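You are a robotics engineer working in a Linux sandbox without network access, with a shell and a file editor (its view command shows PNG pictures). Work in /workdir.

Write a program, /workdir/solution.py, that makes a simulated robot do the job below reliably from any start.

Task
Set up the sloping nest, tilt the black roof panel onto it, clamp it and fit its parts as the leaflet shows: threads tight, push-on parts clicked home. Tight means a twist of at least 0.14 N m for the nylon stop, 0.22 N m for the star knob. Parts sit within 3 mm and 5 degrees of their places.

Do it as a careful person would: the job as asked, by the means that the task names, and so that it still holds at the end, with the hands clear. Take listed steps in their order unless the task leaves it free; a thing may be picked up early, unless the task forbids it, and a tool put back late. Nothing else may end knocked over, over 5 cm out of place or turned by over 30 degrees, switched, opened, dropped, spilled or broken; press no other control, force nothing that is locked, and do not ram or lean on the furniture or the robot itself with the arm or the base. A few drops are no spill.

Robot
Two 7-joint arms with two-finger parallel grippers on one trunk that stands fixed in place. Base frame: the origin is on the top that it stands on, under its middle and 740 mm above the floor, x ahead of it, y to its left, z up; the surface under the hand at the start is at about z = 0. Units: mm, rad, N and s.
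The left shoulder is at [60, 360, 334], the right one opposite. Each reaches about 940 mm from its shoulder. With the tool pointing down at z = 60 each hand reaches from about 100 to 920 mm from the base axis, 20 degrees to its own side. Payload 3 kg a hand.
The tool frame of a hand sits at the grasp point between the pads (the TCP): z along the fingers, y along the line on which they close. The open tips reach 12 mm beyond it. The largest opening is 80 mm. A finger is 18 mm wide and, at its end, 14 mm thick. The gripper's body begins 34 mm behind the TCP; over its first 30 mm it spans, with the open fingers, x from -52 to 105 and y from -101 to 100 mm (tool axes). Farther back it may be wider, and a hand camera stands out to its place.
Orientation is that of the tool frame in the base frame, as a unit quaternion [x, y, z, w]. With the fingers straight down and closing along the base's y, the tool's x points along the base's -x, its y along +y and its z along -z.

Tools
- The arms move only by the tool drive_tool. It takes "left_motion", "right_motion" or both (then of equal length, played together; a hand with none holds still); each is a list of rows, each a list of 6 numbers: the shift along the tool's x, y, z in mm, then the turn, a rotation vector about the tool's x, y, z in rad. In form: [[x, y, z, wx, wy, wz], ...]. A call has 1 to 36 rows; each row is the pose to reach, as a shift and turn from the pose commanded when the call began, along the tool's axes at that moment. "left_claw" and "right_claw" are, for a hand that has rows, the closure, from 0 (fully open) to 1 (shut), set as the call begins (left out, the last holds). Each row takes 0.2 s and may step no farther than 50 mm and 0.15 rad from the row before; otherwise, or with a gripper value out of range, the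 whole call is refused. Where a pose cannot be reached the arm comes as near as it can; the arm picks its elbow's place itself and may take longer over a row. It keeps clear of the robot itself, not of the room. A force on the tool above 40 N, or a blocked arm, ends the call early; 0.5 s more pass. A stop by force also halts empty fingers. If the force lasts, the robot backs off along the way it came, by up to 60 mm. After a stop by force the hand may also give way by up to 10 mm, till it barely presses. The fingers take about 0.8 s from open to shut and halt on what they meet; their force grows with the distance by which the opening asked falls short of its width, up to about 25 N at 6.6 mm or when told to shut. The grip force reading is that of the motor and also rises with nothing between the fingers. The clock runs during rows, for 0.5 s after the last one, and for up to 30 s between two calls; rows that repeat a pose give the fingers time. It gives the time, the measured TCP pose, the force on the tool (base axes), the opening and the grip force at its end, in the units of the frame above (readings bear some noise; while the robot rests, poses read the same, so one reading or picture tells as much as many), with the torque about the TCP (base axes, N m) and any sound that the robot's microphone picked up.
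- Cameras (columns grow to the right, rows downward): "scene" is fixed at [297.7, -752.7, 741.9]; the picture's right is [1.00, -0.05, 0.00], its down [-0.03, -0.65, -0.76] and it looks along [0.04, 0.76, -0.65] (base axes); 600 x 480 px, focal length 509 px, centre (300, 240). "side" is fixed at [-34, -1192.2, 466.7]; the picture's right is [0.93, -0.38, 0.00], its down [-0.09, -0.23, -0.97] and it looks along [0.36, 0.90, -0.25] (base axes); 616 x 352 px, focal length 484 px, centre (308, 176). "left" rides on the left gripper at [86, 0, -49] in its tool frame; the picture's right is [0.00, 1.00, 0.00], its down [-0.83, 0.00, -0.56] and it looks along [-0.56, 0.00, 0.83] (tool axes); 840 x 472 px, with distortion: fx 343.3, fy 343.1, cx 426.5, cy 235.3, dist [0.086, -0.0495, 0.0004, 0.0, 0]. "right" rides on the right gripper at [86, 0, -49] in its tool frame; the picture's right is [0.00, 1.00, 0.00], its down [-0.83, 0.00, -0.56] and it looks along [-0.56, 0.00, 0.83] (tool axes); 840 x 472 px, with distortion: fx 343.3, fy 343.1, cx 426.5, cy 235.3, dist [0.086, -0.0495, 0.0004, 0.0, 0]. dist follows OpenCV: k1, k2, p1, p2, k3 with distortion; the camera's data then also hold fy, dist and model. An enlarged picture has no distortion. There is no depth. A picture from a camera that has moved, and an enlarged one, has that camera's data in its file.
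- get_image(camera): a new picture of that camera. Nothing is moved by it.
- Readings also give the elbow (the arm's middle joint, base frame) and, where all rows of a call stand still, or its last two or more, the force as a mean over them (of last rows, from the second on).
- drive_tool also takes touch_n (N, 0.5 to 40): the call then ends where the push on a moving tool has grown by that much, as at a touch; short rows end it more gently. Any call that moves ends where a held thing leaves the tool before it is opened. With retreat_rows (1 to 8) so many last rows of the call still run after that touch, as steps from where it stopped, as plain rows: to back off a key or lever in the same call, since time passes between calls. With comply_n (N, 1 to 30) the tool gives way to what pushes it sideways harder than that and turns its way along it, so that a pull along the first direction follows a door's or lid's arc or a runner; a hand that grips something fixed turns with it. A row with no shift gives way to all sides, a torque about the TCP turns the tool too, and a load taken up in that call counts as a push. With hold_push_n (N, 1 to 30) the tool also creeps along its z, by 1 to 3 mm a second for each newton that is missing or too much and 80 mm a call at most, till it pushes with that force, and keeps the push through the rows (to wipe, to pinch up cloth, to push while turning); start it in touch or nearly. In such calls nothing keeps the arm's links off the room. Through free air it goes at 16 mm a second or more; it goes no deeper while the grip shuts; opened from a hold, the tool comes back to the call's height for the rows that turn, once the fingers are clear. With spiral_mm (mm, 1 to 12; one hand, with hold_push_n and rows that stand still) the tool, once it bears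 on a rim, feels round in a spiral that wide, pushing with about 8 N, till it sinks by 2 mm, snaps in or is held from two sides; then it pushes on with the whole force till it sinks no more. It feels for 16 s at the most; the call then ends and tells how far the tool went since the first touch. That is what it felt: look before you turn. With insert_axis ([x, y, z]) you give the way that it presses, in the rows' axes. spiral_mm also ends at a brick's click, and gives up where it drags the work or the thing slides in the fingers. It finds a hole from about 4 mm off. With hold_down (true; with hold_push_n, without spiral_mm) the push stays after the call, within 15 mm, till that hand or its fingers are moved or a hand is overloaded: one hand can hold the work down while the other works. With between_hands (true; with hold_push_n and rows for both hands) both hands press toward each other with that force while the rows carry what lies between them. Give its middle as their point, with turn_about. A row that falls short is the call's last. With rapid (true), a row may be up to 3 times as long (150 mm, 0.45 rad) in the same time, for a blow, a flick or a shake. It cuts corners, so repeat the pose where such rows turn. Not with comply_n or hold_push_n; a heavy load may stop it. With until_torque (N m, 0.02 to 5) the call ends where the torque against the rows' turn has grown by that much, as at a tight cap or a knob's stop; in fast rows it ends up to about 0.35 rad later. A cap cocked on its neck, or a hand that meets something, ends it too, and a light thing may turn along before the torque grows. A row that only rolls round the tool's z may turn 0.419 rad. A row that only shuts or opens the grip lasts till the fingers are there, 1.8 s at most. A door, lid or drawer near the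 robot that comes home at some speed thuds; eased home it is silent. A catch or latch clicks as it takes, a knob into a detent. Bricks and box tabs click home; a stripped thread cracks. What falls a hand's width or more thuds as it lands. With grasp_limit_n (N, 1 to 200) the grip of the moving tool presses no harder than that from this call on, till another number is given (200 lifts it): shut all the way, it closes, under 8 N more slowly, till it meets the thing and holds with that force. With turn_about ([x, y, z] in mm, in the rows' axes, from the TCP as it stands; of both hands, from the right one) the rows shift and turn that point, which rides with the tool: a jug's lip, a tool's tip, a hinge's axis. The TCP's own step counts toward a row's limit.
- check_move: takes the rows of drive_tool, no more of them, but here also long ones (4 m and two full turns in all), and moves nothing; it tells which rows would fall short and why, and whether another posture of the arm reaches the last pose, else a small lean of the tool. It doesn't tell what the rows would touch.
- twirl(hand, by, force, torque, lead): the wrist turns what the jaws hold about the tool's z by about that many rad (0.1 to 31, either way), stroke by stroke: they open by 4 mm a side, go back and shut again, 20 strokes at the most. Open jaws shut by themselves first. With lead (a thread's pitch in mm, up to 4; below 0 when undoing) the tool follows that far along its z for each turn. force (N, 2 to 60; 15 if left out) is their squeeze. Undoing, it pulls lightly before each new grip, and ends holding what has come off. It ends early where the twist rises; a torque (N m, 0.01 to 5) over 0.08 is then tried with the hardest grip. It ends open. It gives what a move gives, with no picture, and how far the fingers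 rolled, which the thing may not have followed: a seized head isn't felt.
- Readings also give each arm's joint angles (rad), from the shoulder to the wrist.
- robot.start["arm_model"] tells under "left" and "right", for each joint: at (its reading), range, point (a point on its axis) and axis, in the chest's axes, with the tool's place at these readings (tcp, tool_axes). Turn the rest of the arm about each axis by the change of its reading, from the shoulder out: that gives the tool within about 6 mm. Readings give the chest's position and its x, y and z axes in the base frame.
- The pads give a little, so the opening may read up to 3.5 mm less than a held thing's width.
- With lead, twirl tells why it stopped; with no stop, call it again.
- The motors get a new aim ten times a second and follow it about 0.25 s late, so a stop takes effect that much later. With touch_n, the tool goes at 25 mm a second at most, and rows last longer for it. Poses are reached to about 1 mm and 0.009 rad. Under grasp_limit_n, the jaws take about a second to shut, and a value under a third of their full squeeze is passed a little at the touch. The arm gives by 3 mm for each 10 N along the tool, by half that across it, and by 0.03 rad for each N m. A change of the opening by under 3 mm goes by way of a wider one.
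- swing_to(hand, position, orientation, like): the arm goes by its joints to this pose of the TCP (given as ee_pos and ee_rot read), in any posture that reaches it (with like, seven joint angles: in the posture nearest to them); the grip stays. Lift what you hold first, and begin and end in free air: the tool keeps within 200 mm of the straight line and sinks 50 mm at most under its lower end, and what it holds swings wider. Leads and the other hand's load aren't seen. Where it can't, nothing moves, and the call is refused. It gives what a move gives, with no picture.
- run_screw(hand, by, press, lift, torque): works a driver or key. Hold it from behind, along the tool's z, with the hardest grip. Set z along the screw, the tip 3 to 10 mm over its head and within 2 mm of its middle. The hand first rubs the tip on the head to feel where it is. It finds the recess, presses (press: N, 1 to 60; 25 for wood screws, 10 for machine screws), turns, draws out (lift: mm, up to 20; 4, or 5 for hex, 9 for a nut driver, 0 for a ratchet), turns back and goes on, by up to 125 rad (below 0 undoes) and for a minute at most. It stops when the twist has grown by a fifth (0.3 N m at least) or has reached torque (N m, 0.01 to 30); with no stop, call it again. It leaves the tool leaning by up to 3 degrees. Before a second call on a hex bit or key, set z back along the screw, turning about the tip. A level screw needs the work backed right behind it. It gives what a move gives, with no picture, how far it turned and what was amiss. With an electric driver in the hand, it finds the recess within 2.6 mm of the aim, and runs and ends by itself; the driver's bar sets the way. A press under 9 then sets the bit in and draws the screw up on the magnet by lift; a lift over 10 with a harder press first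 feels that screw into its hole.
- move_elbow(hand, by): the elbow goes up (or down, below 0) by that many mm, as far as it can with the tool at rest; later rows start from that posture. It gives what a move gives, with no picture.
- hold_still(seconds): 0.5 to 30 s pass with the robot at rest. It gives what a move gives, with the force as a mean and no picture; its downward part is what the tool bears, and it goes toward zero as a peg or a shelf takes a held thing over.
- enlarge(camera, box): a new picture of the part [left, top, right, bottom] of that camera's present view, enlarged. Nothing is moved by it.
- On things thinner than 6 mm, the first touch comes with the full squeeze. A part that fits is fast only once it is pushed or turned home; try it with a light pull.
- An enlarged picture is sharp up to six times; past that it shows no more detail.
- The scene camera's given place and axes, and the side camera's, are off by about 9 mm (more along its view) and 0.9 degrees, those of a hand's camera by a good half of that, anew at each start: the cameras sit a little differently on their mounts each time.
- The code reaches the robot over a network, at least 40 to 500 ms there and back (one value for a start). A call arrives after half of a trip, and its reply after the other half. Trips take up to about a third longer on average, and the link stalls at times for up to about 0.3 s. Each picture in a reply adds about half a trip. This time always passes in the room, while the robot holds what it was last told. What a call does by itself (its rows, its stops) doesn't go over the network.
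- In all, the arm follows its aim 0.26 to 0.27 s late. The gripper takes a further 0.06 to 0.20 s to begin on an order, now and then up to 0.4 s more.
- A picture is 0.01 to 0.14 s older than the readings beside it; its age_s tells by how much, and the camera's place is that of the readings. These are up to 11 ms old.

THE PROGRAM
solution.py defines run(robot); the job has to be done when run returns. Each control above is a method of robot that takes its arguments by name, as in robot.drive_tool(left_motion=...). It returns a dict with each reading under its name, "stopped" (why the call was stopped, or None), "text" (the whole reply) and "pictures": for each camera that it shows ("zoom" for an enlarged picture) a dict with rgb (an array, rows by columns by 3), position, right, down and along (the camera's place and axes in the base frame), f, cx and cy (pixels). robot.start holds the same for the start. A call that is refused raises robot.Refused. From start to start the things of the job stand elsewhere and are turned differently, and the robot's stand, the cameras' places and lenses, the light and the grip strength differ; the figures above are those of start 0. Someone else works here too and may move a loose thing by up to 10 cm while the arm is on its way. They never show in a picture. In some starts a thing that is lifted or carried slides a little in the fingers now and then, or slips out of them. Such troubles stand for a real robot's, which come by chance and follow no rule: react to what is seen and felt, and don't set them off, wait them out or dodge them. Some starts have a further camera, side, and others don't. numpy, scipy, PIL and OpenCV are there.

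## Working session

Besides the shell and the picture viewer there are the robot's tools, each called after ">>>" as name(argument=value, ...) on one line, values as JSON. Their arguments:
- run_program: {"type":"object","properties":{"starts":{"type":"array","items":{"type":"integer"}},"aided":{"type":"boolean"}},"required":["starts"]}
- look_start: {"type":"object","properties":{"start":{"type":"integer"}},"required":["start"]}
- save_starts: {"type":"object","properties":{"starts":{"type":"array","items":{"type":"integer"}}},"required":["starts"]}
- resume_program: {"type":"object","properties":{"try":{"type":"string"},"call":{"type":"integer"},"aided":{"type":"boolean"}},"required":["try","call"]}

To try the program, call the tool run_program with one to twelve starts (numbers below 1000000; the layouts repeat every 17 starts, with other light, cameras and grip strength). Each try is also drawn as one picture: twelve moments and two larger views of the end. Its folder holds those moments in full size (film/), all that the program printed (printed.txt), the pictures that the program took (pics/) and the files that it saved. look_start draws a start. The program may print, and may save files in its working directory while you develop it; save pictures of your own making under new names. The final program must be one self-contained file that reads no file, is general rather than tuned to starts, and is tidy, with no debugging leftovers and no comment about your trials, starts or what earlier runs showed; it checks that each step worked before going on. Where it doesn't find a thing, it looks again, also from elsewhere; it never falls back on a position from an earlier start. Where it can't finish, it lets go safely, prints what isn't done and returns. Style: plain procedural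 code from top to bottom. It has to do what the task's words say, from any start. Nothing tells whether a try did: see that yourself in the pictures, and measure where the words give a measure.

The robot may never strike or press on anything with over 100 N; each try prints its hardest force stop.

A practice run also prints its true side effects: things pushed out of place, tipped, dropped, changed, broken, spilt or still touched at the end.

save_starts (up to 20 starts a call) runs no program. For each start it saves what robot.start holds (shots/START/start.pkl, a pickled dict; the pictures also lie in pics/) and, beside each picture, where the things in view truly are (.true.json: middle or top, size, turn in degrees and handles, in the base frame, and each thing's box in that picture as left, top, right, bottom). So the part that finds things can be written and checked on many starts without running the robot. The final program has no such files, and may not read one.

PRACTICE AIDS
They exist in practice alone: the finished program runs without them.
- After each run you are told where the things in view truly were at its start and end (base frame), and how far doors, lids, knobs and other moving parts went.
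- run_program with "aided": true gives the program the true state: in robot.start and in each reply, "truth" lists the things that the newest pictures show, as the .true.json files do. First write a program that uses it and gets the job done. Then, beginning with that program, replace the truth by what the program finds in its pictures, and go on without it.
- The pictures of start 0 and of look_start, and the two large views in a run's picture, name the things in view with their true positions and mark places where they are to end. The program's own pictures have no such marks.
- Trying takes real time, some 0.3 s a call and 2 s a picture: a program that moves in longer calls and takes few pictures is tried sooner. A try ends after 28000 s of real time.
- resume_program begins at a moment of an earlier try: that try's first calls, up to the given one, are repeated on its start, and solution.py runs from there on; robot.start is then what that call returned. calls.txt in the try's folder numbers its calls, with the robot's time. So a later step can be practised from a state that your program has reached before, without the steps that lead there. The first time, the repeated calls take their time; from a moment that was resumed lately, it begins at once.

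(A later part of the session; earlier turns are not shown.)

View /workdir/v/scenes0.png

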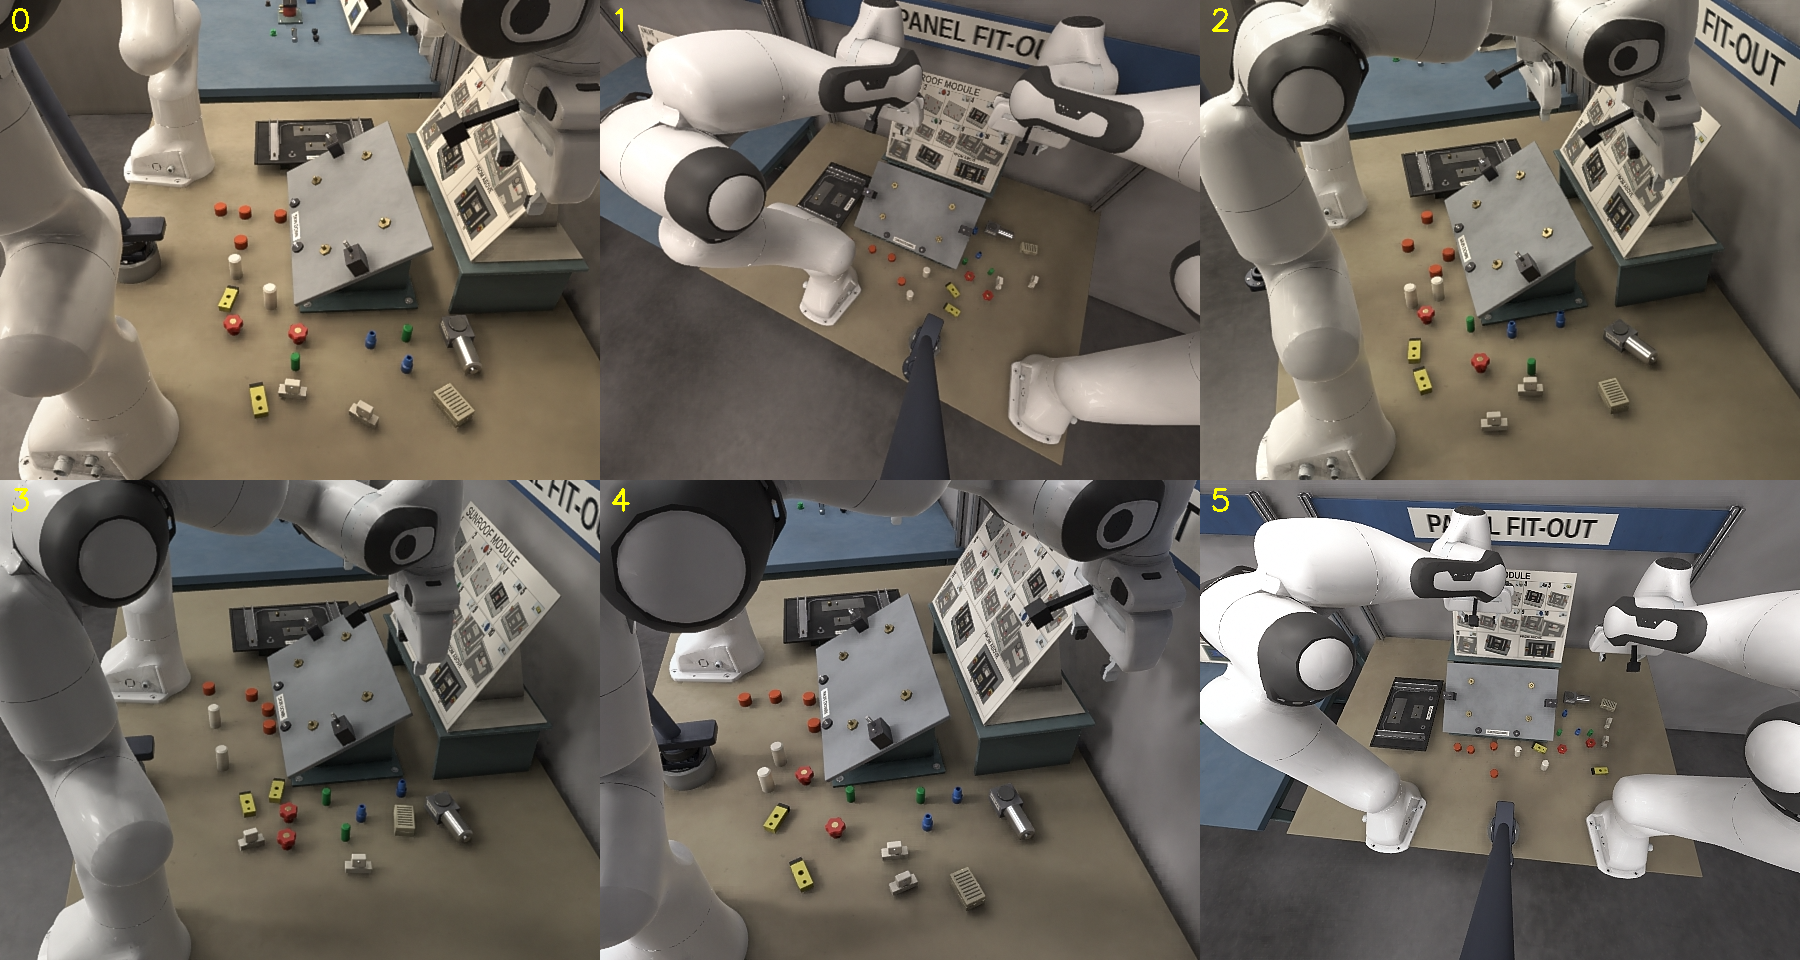

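View /workdir/v/scenes1.png

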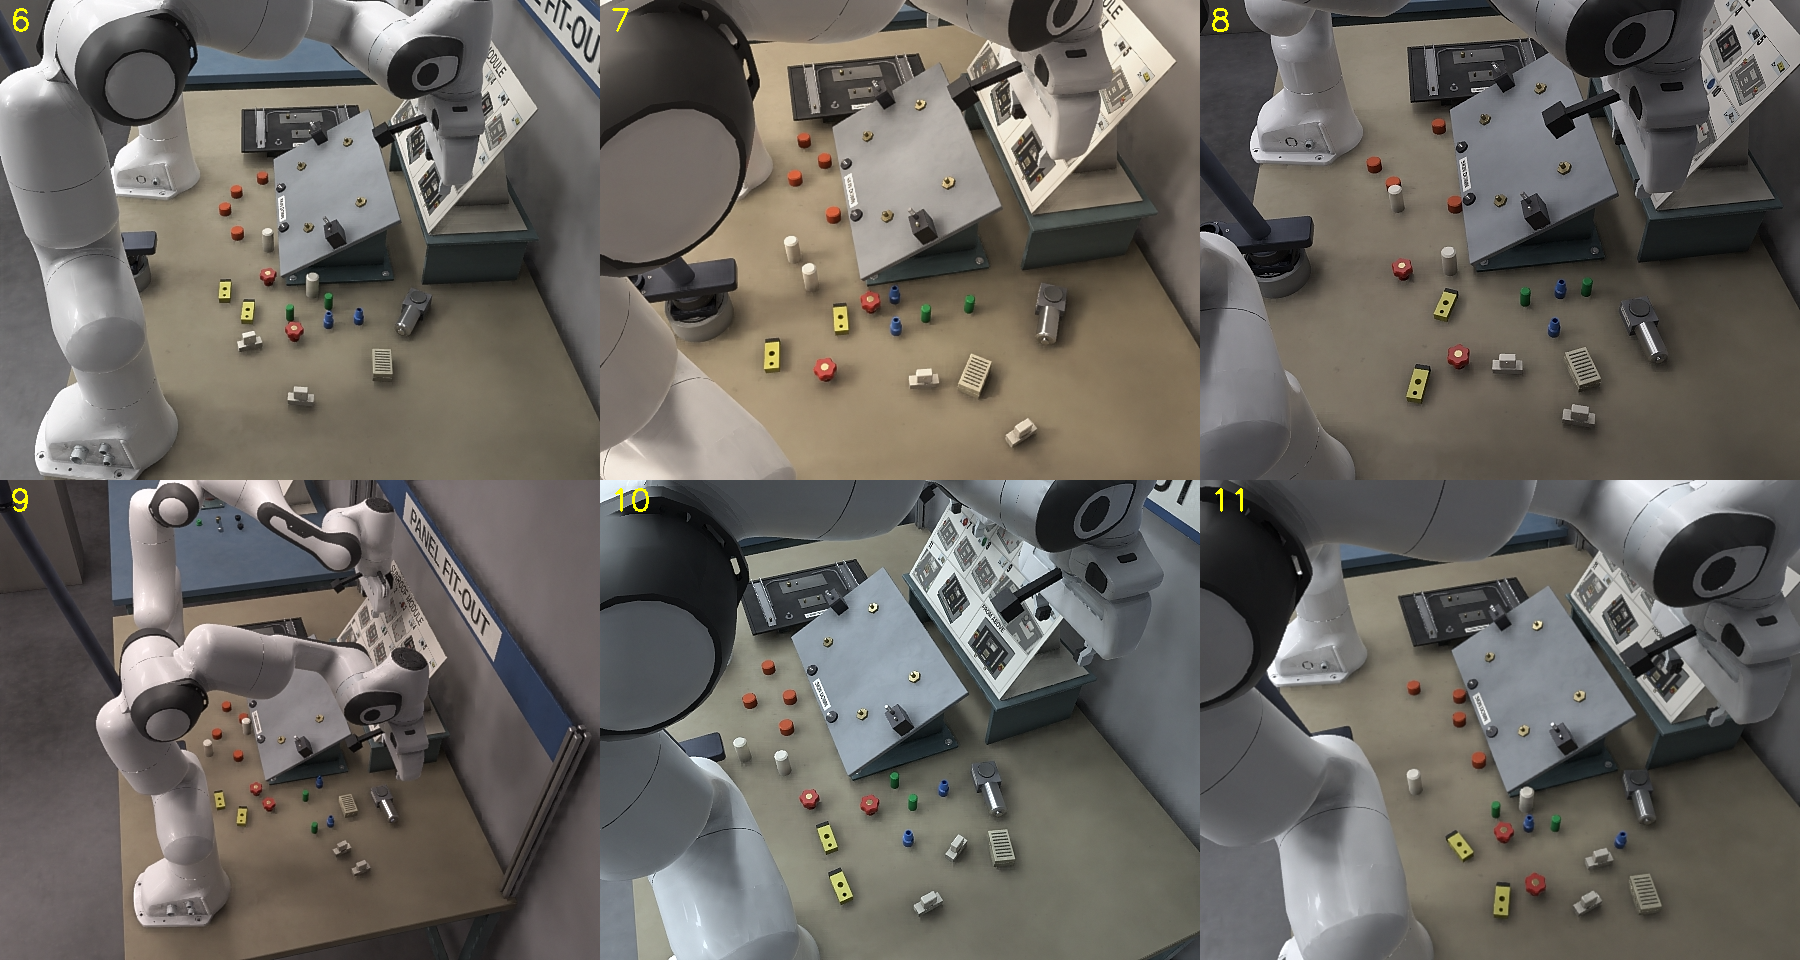

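View /workdir/v/scenes2.png

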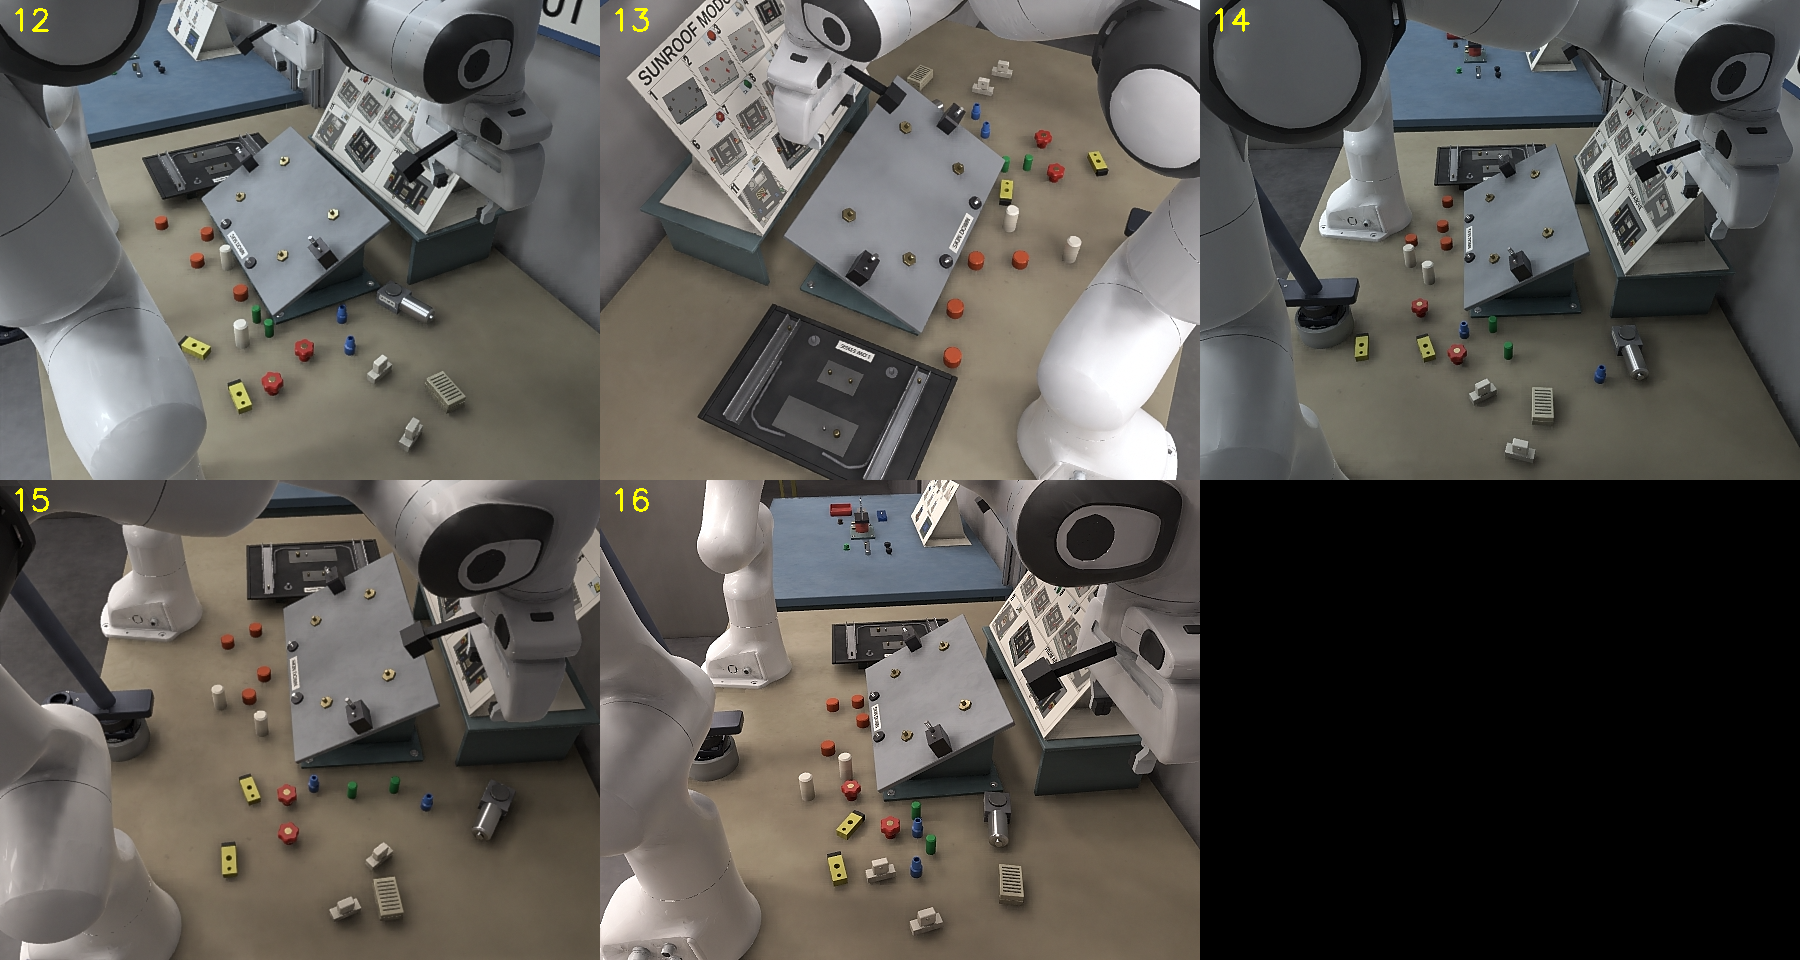

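```bash
cd /workdir; mkdir -p dev; cat > dev/lib0.py <<'EOF'
import numpy as np, cv2, pickle, json, time
from scipy.spatial.transform import Rotation as Rot

S = {}
def note(r):
    S['r'] = r
    return r
def pose(hand):
    r = S['r']
    return np.array(r[hand+'_ee_pos'], float), Rot.from_quat(r[hand+'_ee_rot']).as_matrix()
DOWN = np.diag([-1.0, 1.0, -1.0])
def rz(a): return Rot.from_euler('z', a, degrees=True).as_matrix()
def ry(a): return Rot.from_euler('y', a, degrees=True).as_matrix()
def rx(a): return Rot.from_euler('x', a, degrees=True).as_matrix()
def move(robot, hand, p, R=None, step=45, **kw):
    p0, R0 = pose(hand)
    if R is None: R = R0
    d = R0.T @ (np.array(p, float) - p0)
    w = Rot.from_matrix(R0.T @ R).as_rotvec()
    n = int(max(1, np.ceil(np.linalg.norm(d)/step), np.ceil(np.linalg.norm(w)/0.14)))
    rows = [[float(v) for v in np.r_[d, w]*(i+1)/n] for i in range(n)]
    r = note(robot.drive_tool(**{hand+'_motion': rows}, **kw))
    print('move', hand, np.round(p,1), '->', r[hand+'_ee_pos'], r['stopped'], r[hand+'_joint angles'], list(r.get('pictures',{}).keys()))
    return r
def save(name, r):
    pickle.dump(r, open(name+'.pkl','wb'))
def shot(robot, cam, name):
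    r = robot.get_image(camera=cam); save(name, r); return r
def zoom(robot, cam, box, name):
    r = robot.enlarge(camera=cam, box=[int(b) for b in box]); save(name, r); return r
EOF
cat dev/lib0.py > solution.py; cat >> solution.py <<'EOF'
def run(robot):
    note(robot.start)
    print([a for a in dir(robot) if not a.startswith('_')])
    r = move(robot,'right',[450,-300,380])
    print(r['text']); print(r.keys())
    r = move(robot,'left',[560,80,430], ry(-20)@DOWN)
    r = shot(robot,'left','leaf'); print(r['text']); print(r.keys())
    k=0
    for y in (0,150,300):
        for x in (130,320,510):
            r = zoom(robot,'left',[x,y,x+220,y+170],f'leafz{k}'); k+=1
    print(r['text']); print({a:(b if a!='rgb' else b.shape) for a,b in r['pictures']['zoom'].items()})
    r = move(robot,'left',[380,80,330], ry(10)@DOWN)
    r = shot(robot,'left','nest'); print(r.get('truth'))
    r = move(robot,'left',[380,405,280], ry(34)@DOWN)
    r = shot(robot,'left','panel'); print(r.get('truth'))
    r = move(robot,'right',[400,-250,280], ry(34)@DOWN)
    r = shot(robot,'right','parts'); print(r.get('truth'))
EOF
```

```text
(no output)
```

>>> run_program(starts=[0], aided=true)

```text
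start 0: the program ran to its end; ended at 11 s after 18 calls; force stops 0; side effects: none; picture: runs/002_start0/film.png
truly, at the start (base frame, mm): black roof panel middle [395.0, 405.0, 46.0], turned 0.0 degrees; clamp bar middle [194.0, -102.0, 7.0], turned -106.0 degrees; rail slider middle [413.0, -352.0, 18.0], turned -126.0 degrees; clamp bar middle [252.0, -316.0, 7.0], turned -80.0 degrees; rail slider middle [306.0, -306.0, 18.0], turned -101.0 degrees; rest pad middle [161.0, 163.0, 11.0], turned -95.0 degrees; rest pad middle [295.0, 133.0, 11.0], turned -78.0 degrees; rest pad middle [216.0, 150.0, 11.0], turned -64.0 degrees; rest pad middle [211.0, 50.0, 11.0], turned -63.0 degrees; nylon stop middle [205.0, -38.0, 26.0], turned -115.0 degrees; nylon stop middle [272.0, -118.0, 26.0], turned -94.0 degrees; star knob middle [319.0, -200.0, 15.0], turned -109.0 degrees; rail buffer middle [508.0, -207.0, 17.0], turned -67.0 degrees; drain spout middle [444.0, -216.0, 17.0], turned -80.0 degrees; star knob middle [206.0, -175.0, 15.0], turned -117.0 degrees; rail buffer middle [312.0, -256.0, 17.0], turned -61.0 degrees
truly, at the end (base frame, mm): black roof panel middle [395.0, 405.0, 46.0], turned 0.0 degrees; clamp bar middle [194.0, -102.0, 7.0], turned -106.0 degrees; rail slider middle [413.0, -352.0, 18.0], turned -126.0 degrees; clamp bar middle [252.0, -316.0, 7.0], turned -80.0 degrees; rail slider middle [306.0, -306.0, 18.0], turned -101.0 degrees; rest pad middle [161.0, 163.0, 11.0], turned -95.0 degrees; rest pad middle [295.0, 133.0, 11.0], turned -78.0 degrees; rest pad middle [216.0, 150.0, 11.0], turned -64.0 degrees; rest pad middle [211.0, 50.0, 11.0], turned -63.0 degrees; nylon stop middle [205.0, -38.0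, 26.0], turned -115.0 degrees; nylon stop middle [272.0, -118.0, 26.0], turned -94.0 degrees; star knob middle [319.0, -200.0, 15.0], turned -109.0 degrees; rail buffer middle [508.0, -207.0, 17.0], turned -67.0 degrees; drain spout middle [444.0, -216.0, 17.0], turned -80.0 degrees; star knob middle [206.0, -175.0, 15.0], turned -117.0 degrees; rail buffer middle [312.0, -256.0, 17.0], turned -61.0 degrees
.0], 'yaw': -117.0, 'tilt': 0, 'foot_top_z': [0.0, 29.0]}, {'name': 'rail buffer', 'centre': [312.0, -256.0, 17.0], 'size': [16.0, 16.0, 34.0], 'yaw': -61.0, 'tilt': 0, 'foot_top_z': [0.0, 34.0]}]
move right [ 400 -250  280] -> [396.8, -250.3, 279.0] None [0.141, -0.154, 0.094, 2.354, 0.143, 1.522, 0.182] []
[{'name': 'black roof panel', 'centre': [395.0, 405.0, 46.0], 'size': [320.0, 210.0, 21.0], 'yaw': 0.0, 'tilt': 0, 'foot_top_z': [35.0, 56.0]}, {'name': 'clamp bar', 'centre': [194.0, -102.0, 7.0], 'size': [54.0, 22.0, 14.0], 'yaw': -106.0, 'tilt': 0, 'foot_top_z': [0.0, 14.0]}, {'name': 'rail slider', 'centre': [413.0, -352.0, 18.0], 'size': [16.0, 44.0, 36.0], 'yaw': -126.0, 'tilt': 0, 'foot_top_z': [0.0, 36.0]}, {'name': 'clamp bar', 'centre': [252.0, -316.0, 7.0], 'size': [54.0, 22.0, 14.0], 'yaw': -80.0, 'tilt': 0, 'foot_top_z': [0.0, 14.0]}, {'name': 'rail slider', 'centre': [306.0, -306.0, 18.0], 'size': [16.0, 44.0, 36.0], 'yaw': -101.0, 'tilt': 0, 'foot_top_z': [0.0, 36.0]}, {'name': 'rest pad', 'centre': [161.0, 163.0, 11.0], 'size': [28.0, 28.0, 22.0], 'yaw': -95.0, 'tilt': 0, 'foot_top_z': [0.0, 22.0]}, {'name': 'rest pad', 'centre': [295.0, 133.0, 11.0], 'size': [28.0, 28.0, 22.0], 'yaw': -78.0, 'tilt': 0, 'foot_top_z': [0.0, 22.0]}, {'name': 'rest pad', 'centre': [216.0, 150.0, 11.0], 'size': [28.0, 28.0, 22.0], 'yaw': -64.0, 'tilt': 0, 'foot_top_z':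 [0.0, 22.0]}, {'name': 'rest pad', 'centre': [211.0, 50.0, 11.0], 'size': [28.0, 28.0, 22.0], 'yaw': -63.0, 'tilt': 0, 'foot_top_z': [0.0, 22.0]}, {'name': 'nylon stop', 'centre': [205.0, -38.0, 26.0], 'size': [24.0, 24.0, 52.0], 'yaw': -115.0, 'tilt': 0, 'foot_top_z': [0.0, 52.0]}, {'name': 'nylon stop', 'centre': [272.0, -118.0, 26.0], 'size': [24.0, 24.0, 52.0], 'yaw': -94.0, 'tilt': 0, 'foot_top_z': [0.0, 52.0]}, {'name': 'star knob', 'centre': [319.0, -200.0, 15.0], 'size': [35.0, 32.0, 29.0], 'yaw': -109.0, 'tilt': 0, 'foot_top_z': [0.0, 29.0]}, {'name': 'rail buffer', 'centre': [508.0, -207.0, 17.0], 'size': [16.0, 16.0, 34.0], 'yaw': -67.0, 'tilt': 0, 'foot_top_z': [0.0, 34.0]}, {'name': 'drain spout', 'centre': [444.0, -216.0, 17.0], 'size': [19.0, 19.0, 34.0], 'yaw': -80.0, 'tilt': 0, 'foot_top_z': [0.0, 34.0]}, {'name': 'star knob', 'centre': [206.0, -175.0, 15.0], 'size': [35.0, 32.0, 29.0], 'yaw': -117.0, 'tilt': 0, 'foot_top_z': [0.0, 29.0]}, {'name': 'rail buffer', 'centre': [312.0, -256.0, 17.0], 'size': [16.0, 16.0, 34.0], 'yaw': -61.0, 'tilt': 0, 'foot_top_z': [0.0, 34.0]}]
```

```bash
cd /workdir; ls -R runs/002_start0 | head -100; cut -c1-600 runs/002_start0/printed.txt; cut -c1-200 runs/002_start0/calls.txt
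```

```text
runs/002_start0:
calls.txt
film
film.png
leaf.pkl
leafz0.pkl
leafz1.pkl
leafz2.pkl
leafz3.pkl
leafz4.pkl
leafz5.pkl
leafz6.pkl
leafz7.pkl
leafz8.pkl
nest.pkl
panel.pkl
parts.pkl
pics
printed.txt
solution.py

runs/002_start0/film:
00_0s.png
01_0s.png
02_0s.png
03_6s.png
04_6s.png
05_6s.png
06_6s.png
07_6s.png
08_6s.png
09_11s.png
10_11s.png
11_11s.png

runs/002_start0/pics:
000_left.json
000_left.png
000_right.json
000_right.png
000_scene.json
000_scene.png
000_side.json
000_side.png
003_left.json
003_left.png
004_zoom.json
004_zoom.png
005_zoom.json
005_zoom.png
006_zoom.json
006_zoom.png
007_zoom.json
007_zoom.png
008_zoom.json
008_zoom.png
009_zoom.json
009_zoom.png
010_zoom.json
010_zoom.png
011_zoom.json
011_zoom.png
012_zoom.json
012_zoom.png
015_left.json
015_left.png
017_left.json
017_left.png
019_right.json
019_right.png
['Refused', 'start']
move right [ 450 -300  380] -> [453.4, -298.9, 382.0] None [0.091, -0.497, 0.056, 2.436, 0.028, 1.201, 0.129] []
time_s: 2.0
left_ee_pos: [559.5, 189.4, 379.9]
left_ee_rot: [0.0, 1.0, 0.0, 0.0]
left_contact_force: [-0.1, -0.2, -0.3]
left_wrist_torque: [-0.03, -0.01, -0.02]
left_width: 80.2
left_grip_force: 0.0
left_joint angles: [0.246, -0.091, 0.08, 2.051, 0.009, 1.182, 0.323]
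left_elbow: [109.1, 341.7, 657.0]
right_ee_pos: [453.4, -298.9, 382.0]
right_ee_rot: [0.0, 1.0, 0.0, 0.0]
right_contact_force: [-0.5, 0.1, 0.1]
right_wrist_torque: [0.0, 0.01, -0.01]
right_width: 79.9
right_grip_force: 0.1
right_joint angles: [0.091, -0.497, 0.056, 2.436, 0.028, 1.201, 0.129]
right_elbow: [-17.5, -362.2, 652.6]
right joints allow a turn about the tool's z of: [2.967, -4.712]
chest position: [0.0, 0.1, 333.9]
chest axes: [[1.0, 0.0, 0.0], [0.0, 1.0, 0.0], [0.0, 0.0, 1.0]]
dict_keys(['stopped', 'text', 'time_s', 'left_ee_pos', 'left_ee_rot', 'left_contact_force', 'left_wrist_torque', 'left_width', 'left_grip_force', 'left_joint angles', 'left_elbow', 'right_ee_pos', 'right_ee_rot', 'right_contact_force', 'right_wrist_torque', 'right_width', 'right_grip_force', 'right_joint angles', 'right_elbow', "right joints allow a turn about the tool's z of", 'chest position', 'chest axes', 'truth', 'pictures'])
move left [560  80 430] -> [560.6, 80.5, 430.0] None [0.318, -0.136, 0.225, 2.061, -0.183, 0.922, 0.632] []
taken
dict_keys(['stopped', 'text', 'taken', 'truth', 'pictures'])
2.87 times; it has an f, cx and cy of its own
{'position': array([463.1,  81.6, 447.3]), 'right': array([ 0.0018,  1.    , -0.0014]), 'down': array([ 0.5868, -0.    ,  0.8097]), 'along': array([ 0.8097, -0.0022, -0.5868]), 'f': 984.8, 'cx': -117.6, 'cy': -179.0, 'age_s': 0.022, 'rgb': (475, 840, 3)}
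move left [380  80 330] -> [378.2, 79.2, 329.9] None [0.426, -0.3, 0.237, 2.368, 0.185, 1.206, 0.572] []
[{'name': 'black roof panel', 'centre': [395.0, 405.0, 46.0], 'size': [320.0, 210.0, 21.0], 'yaw': 0.0, 'tilt': 0, 'foot_top_z': [35.0, 56.0]}, {'name': 'clamp bar', 'centre': [194.0, -102.0, 7.0], 'size': [54.0, 22.0, 14.0], 'yaw': -106.0, 'tilt': 0, 'foot_top_z': [0.0, 14.0]}, {'name': 'rail slider', 'centre': [413.0, -352.0, 18.0], 'size': [16.0, 44.0, 36.0], 'yaw': -126.0, 'tilt': 0, 'foot_top_z': [0.0, 36.0]}, {'name': 'clamp bar', 'centre': [252.0, -316.0, 7.0], 'size': [54.0, 22.0, 14.0], 'yaw': -80.0, 'tilt': 0, 'foot_top_z': [0.0, 14.0]}, {'name': 'rail slider', 'centre': [306.0, -306
move left [380 405 280] -> [382.0, 406.8, 280.6] None [0.099, -0.23, -0.199, 2.426, -0.091, 1.541, -0.052] []
[{'name': 'black roof panel', 'centre': [395.0, 405.0, 46.0], 'size': [320.0, 210.0, 21.0], 'yaw': 0.0, 'tilt': 0, 'foot_top_z': [35.0, 56.0]}, {'name': 'clamp bar', 'centre': [194.0, -102.0, 7.0], 'size': [54.0, 22.0, 14.0], 'yaw': -106.0, 'tilt': 0, 'foot_top_z': [0.0, 14.0]}, {'name': 'rail slider', 'centre': [413.0, -352.0, 18.0], 'size': [16.0, 44.0, 36.0], 'yaw': -126.0, 'tilt': 0, 'foot_top_z': [0.0, 36.0]}, {'name': 'clamp bar', 'centre': [252.0, -316.0, 7.0], 'size': [54.0, 22.0, 14.0], 'yaw': -80.0, 'tilt': 0, 'foot_top_z': [0.0, 14.0]}, {'name': 'rail slider', 'centre': [306.0, -306
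move right [ 400 -250  280] -> [396.8, -250.3, 279.0] None [0.141, -0.154, 0.094, 2.354, 0.143, 1.522, 0.182] []
[{'name': 'black roof panel', 'centre': [395.0, 405.0, 46.0], 'size': [320.0, 210.0, 21.0], 'yaw': 0.0, 'tilt': 0, 'foot_top_z': [35.0, 56.0]}, {'name': 'clamp bar', 'centre': [194.0, -102.0, 7.0], 'size': [54.0, 22.0, 14.0], 'yaw': -106.0, 'tilt': 0, 'foot_top_z': [0.0, 14.0]}, {'name': 'rail slider', 'centre': [413.0, -352.0, 18.0], 'size': [16.0, 44.0, 36.0], 'yaw': -126.0, 'tilt': 0, 'foot_top_z': [0.0, 36.0]}, {'name': 'clamp bar', 'centre': [252.0, -316.0, 7.0], 'size': [54.0, 22.0, 14.0], 'yaw': -80.0, 'tilt': 0, 'foot_top_z': [0.0, 14.0]}, {'name': 'rail slider', 'centre': [306.0, -306
1 2.0 s drive_tool
2 3.4 s drive_tool
3 3.4 s get_image
4 3.6 s enlarge
5 3.9 s enlarge
6 4.0 s enlarge
7 4.1 s enlarge
8 4.3 s enlarge
9 4.4 s enlarge
10 4.5 s enlarge
11 4.7 s enlarge
12 4.8 s enlarge
13 6.4 s drive_tool
14 6.5 s get_image
15 8.8 s drive_tool
16 8.9 s get_image
17 11.3 s drive_tool
18 11.4 s get_image
```

```bash
cd /workdir; python3 -c "
import cv2,numpy as np
d='runs/002_start0/pics/'
a=[cv2.imread(d+n)[::-1,::-1] for n in ['003_left.png','015_left.png','017_left.png','019_right.png']]
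cv2.imwrite('v/a.png',np.vstack([np.hstack(a[:2]),np.hstack(a[2:])]))
a=[cv2.imread(d+'%03d_zoom.png'%k) for k in range(4,13)]
print([x.shape for x in a])
a=[cv2.resize(x,(840,475))[::-1,::-1] for x in a][::-1]
cv2.imwrite('v/b.png',np.vstack([np.hstack(a[i*3:i*3+3]) for i in range(3)]))
"
```

```text
[(475, 840, 3), (475, 840, 3), (475, 840, 3), (475, 840, 3), (475, 840, 3), (475, 840, 3), (475, 840, 3), (475, 840, 3), (475, 840, 3)]
```

View /workdir/v/a.png

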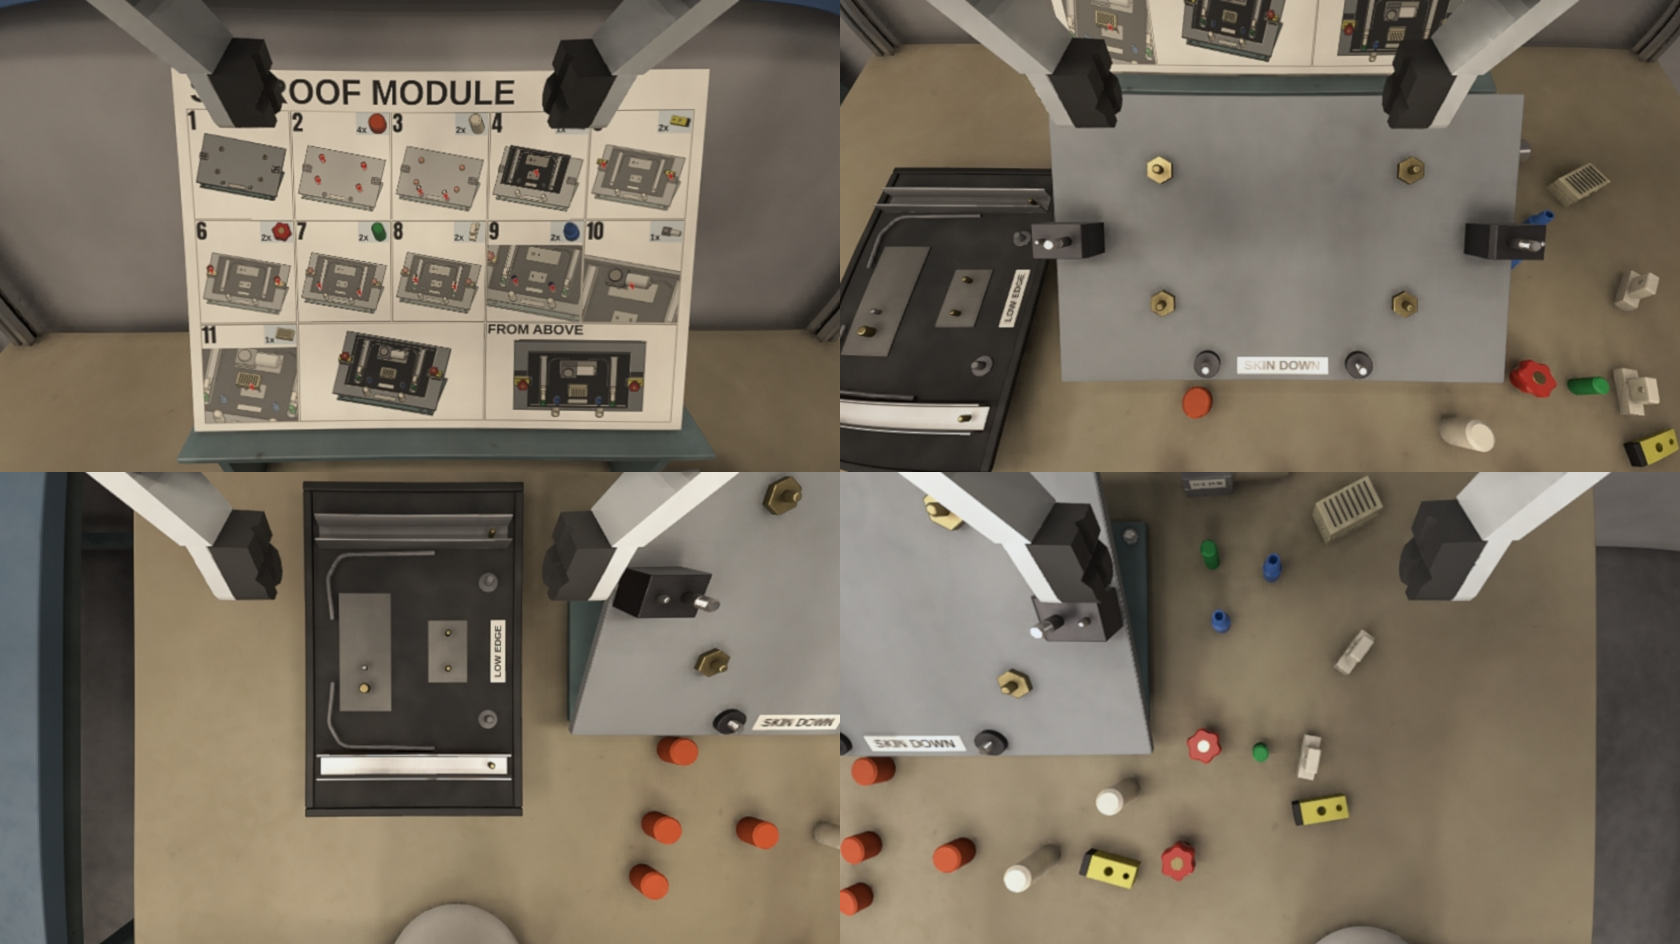

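View /workdir/v/b.png

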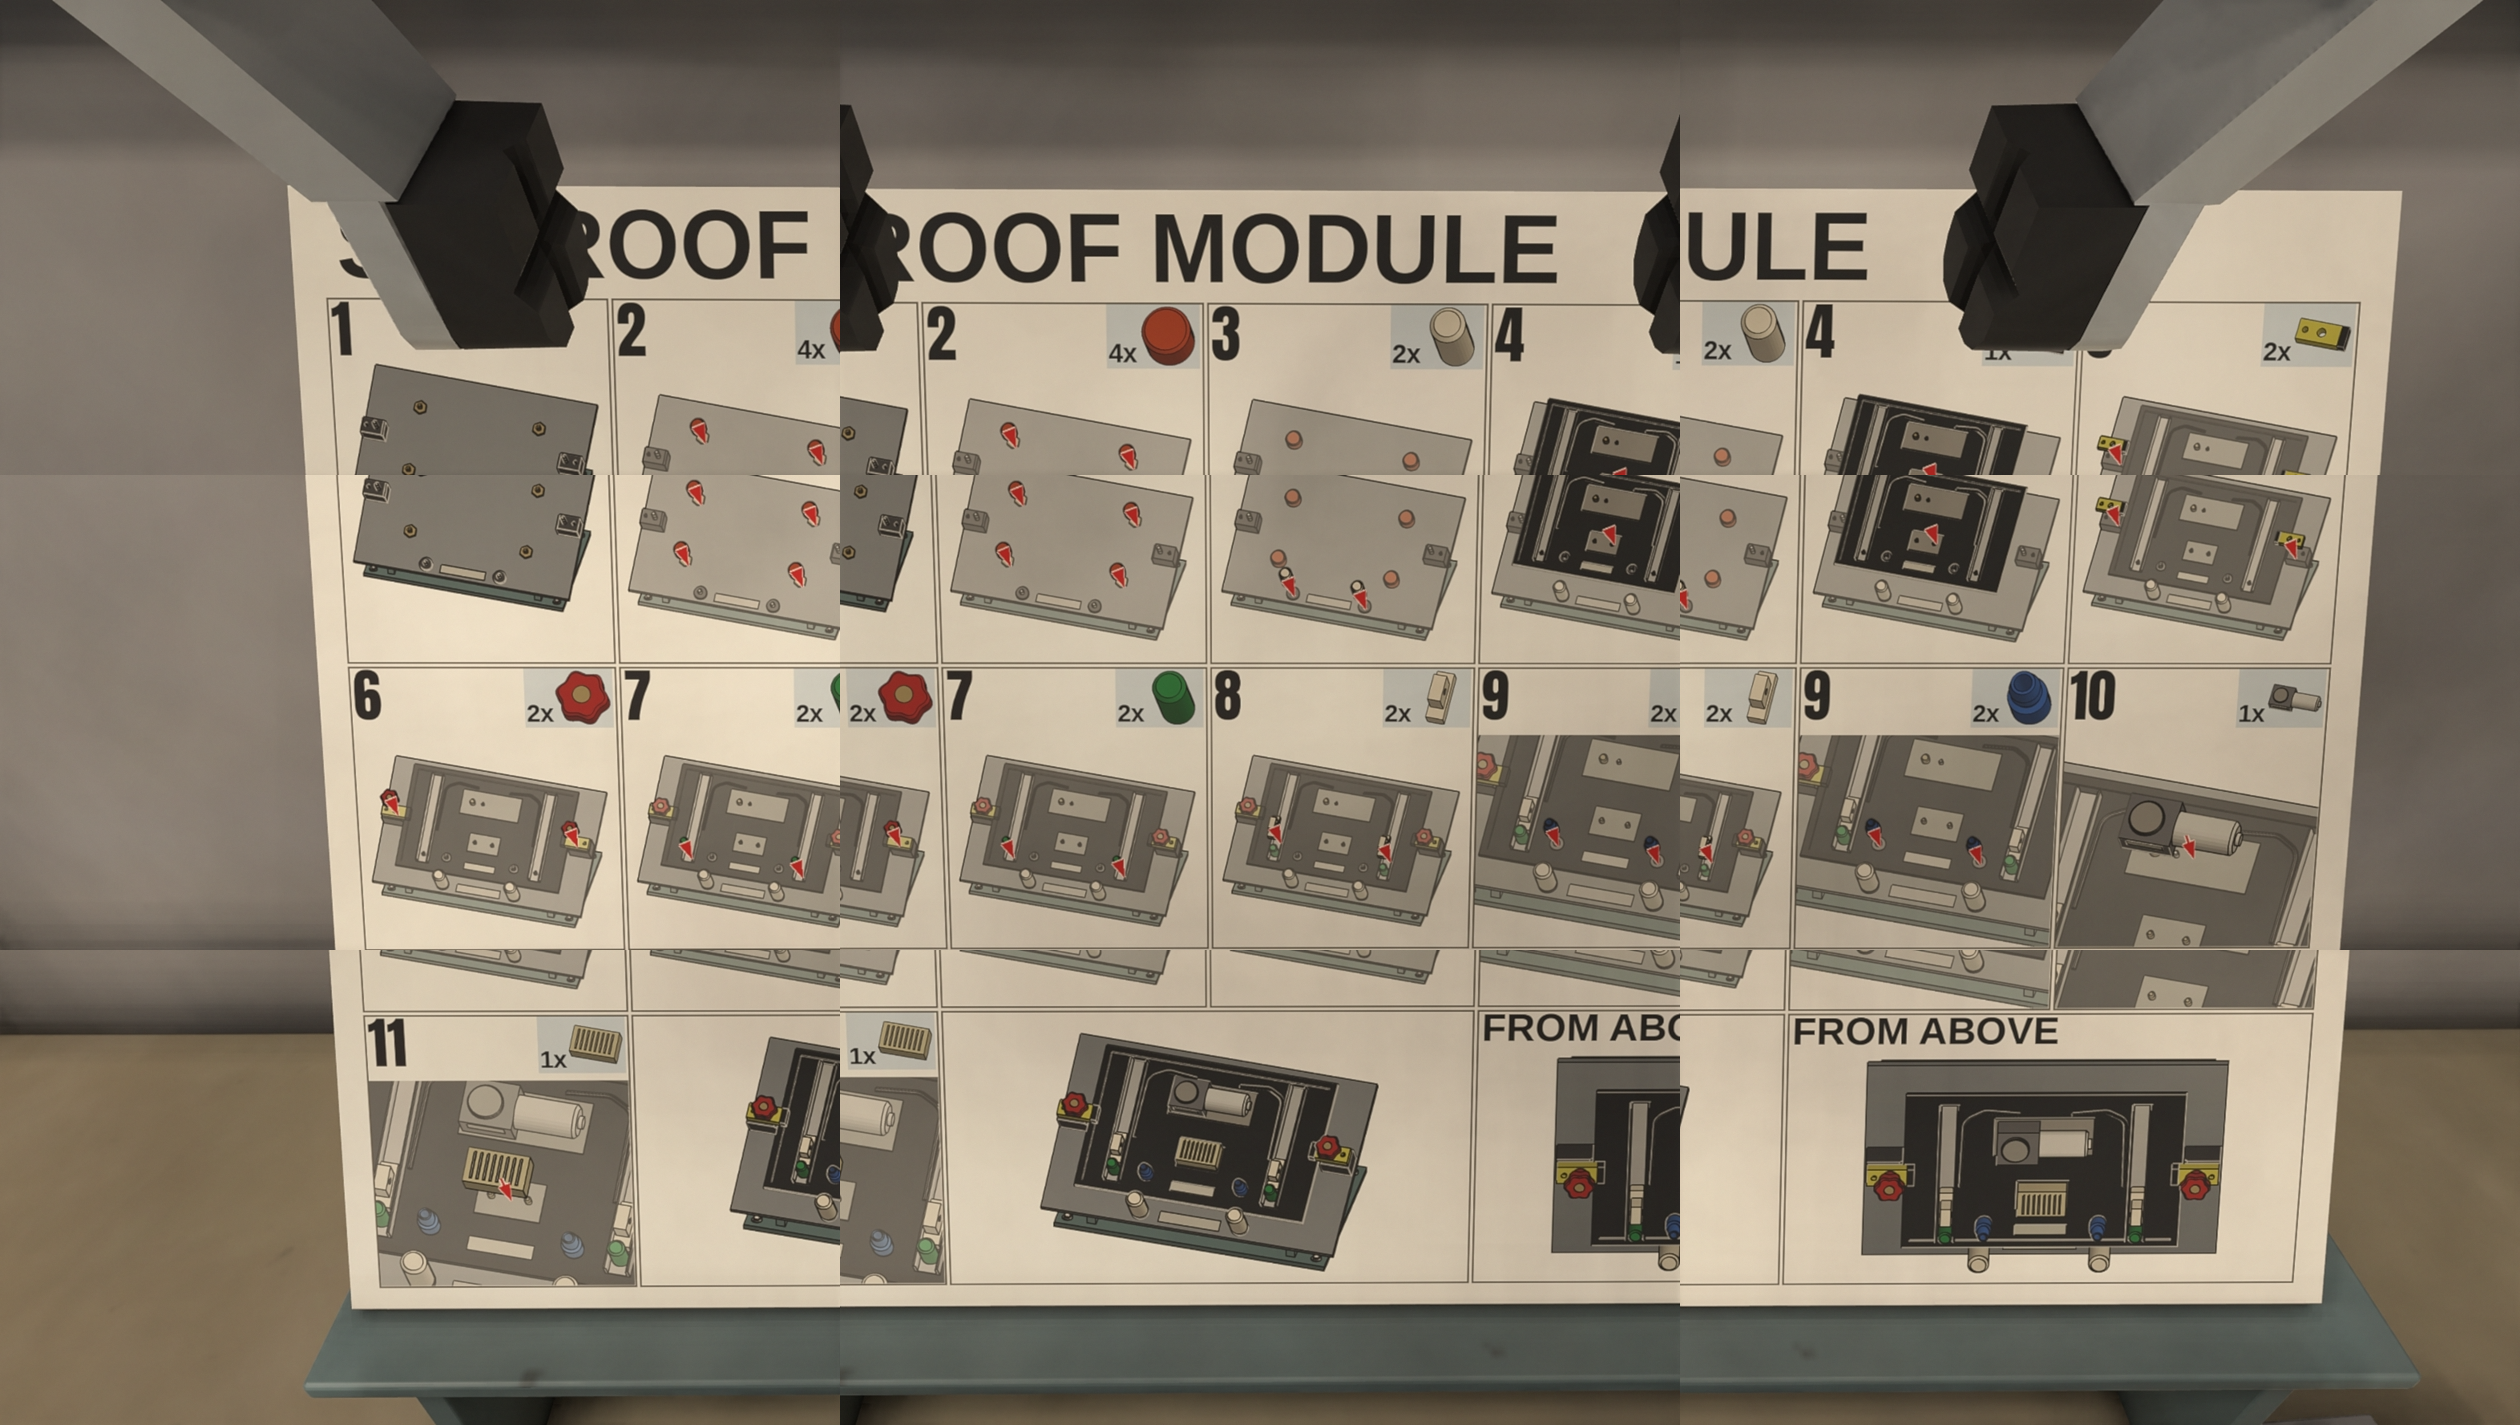

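```bash
cd /workdir; cat >> dev/lib0.py <<'EOF'
CAMP = np.array([86.0,0,-49.0])
CAMR = np.array([[0,1,0],[-0.8268,0,-0.5624],[-0.5624,0,0.8268]]).T
def look_pose(eye, target, yaw=0):
    """tool pose whose camera sits at eye and looks at target; picture's right is near rz(yaw)@y"""
    a = np.array(target,float)-eye; a/=np.linalg.norm(a)
    r = rz(yaw)@[0,1,0]; r = r-a*(r@a); r/=np.linalg.norm(r)
    C = np.c_[r, np.cross(a,r), a]
    R = Rot.from_matrix(C@CAMR.T).as_matrix()
    return np.array(eye)-R@CAMP, R
def proj(pic, P):
    d = np.array(P,float)-pic['position']
    x,y,z = d@pic['right'], d@pic['down'], d@pic['along']
    x/=z;y/=z
    if 'dist' in pic:
        k=pic['dist']; r2=x*x+y*y; f=1+k[0]*r2+k[1]*r2*r2
        x,y=x*f,y*f
    return np.array([pic['cx']+pic['f']*x, pic['cy']+pic['f']*y])
def zoom_at(robot, hand, pic, P, k, name):
    u,v = proj(pic,P); w,h=840/k/2,472/k/2
    u=np.clip(u,w,840-w); v=np.clip(v,h,472-h)
    return zoom(robot,hand,[u-w,v-h,u+w,v+h],name)
def settle(robot, s=1.0):
    return note(robot.hold_still(seconds=s))
EOF
cat dev/lib0.py > solution.py; cat >> solution.py <<'EOF'
def run(robot):
    note(robot.start)
    r = move(robot,'right',[450,-330,380])
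    for i in range(3): print(settle(robot,0.5)['right_ee_pos'])
    r = move(robot,'left',[560,80,430], ry(-20)@DOWN)
    for i in range(3): print(settle(robot,0.5)['left_ee_pos'])
    for k,b in enumerate([[160,45,350,152],[350,45,540,152],[500,45,690,152],[150,145,350,255],[310,145,500,255],[130,250,330,362]]):
        zoom(robot,'left',b,f'leaf{k}')
    def view(hand, eye, tgt, yaw, name, zs=()):
        p,R = look_pose(eye,tgt,yaw)
        move(robot,hand,p,R); print(settle(robot)[hand+'_ee_pos'])
        pic = shot(robot,hand,name)['pictures'][hand]
        save(name+'_state', S['r'])
        for k,(P,z) in enumerate(zs): zoom_at(robot,hand,pic,P,z,f'{name}_z{k}')
    view('left',[330,80,380],[440,80,90],0,'nest0',[([440,80,90],1.5)])
    view('left',[450,80,400],[440,80,90],0,'nest1',[([440,80,90],1.5)])
    view('left',[200,80,260],[440,80,120],0,'nest2',[([440,80,90],1.5)])
    view('left',[400,450,260],[440,150,90],-90,'nest3',[([440,150,90],1.5),([440,270,120],4)])
    view('left',[395,405,300],[395,405,40],-90,'pan0',[([395,405,40],1.5)])
    view('left',[395,570,220],[395,380,40],-90,'pan1',[([395,405,40],1.5)])
    view('left',[300,430,220],[395,405,40],0,'pan2',[([395,405,40],1.5),([280,330,40],4),([380,450,40],4)])
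    move(robot,'left',[400,350,350],DOWN)
    view('right',[430,-330,200],[430,-100,90],90,'nest4',[([440,-100,90],1.5),([440,-110,120],4)])
    view('right',[450,-300,200],[560,-270,20],0,'mot0',[([590,-230,20],3),([540,-340,10],4)])
    view('right',[560,-290,240],[560,-290,20],0,'mot1',[([590,-230,20],3),([540,-340,10],4)])
    view('right',[220,-290,140],[350,-270,20],0,'p0',[([306,-306,18],4),([319,-200,15],4),([444,-216,17],5),([252,-316,7],3)])
    view('right',[310,-300,220],[310,-300,20],0,'p1',[([306,-306,18],4),([319,-200,15],4),([413,-352,17],5),([252,-316,7],4)])
EOF
```

```text
(no output)
```

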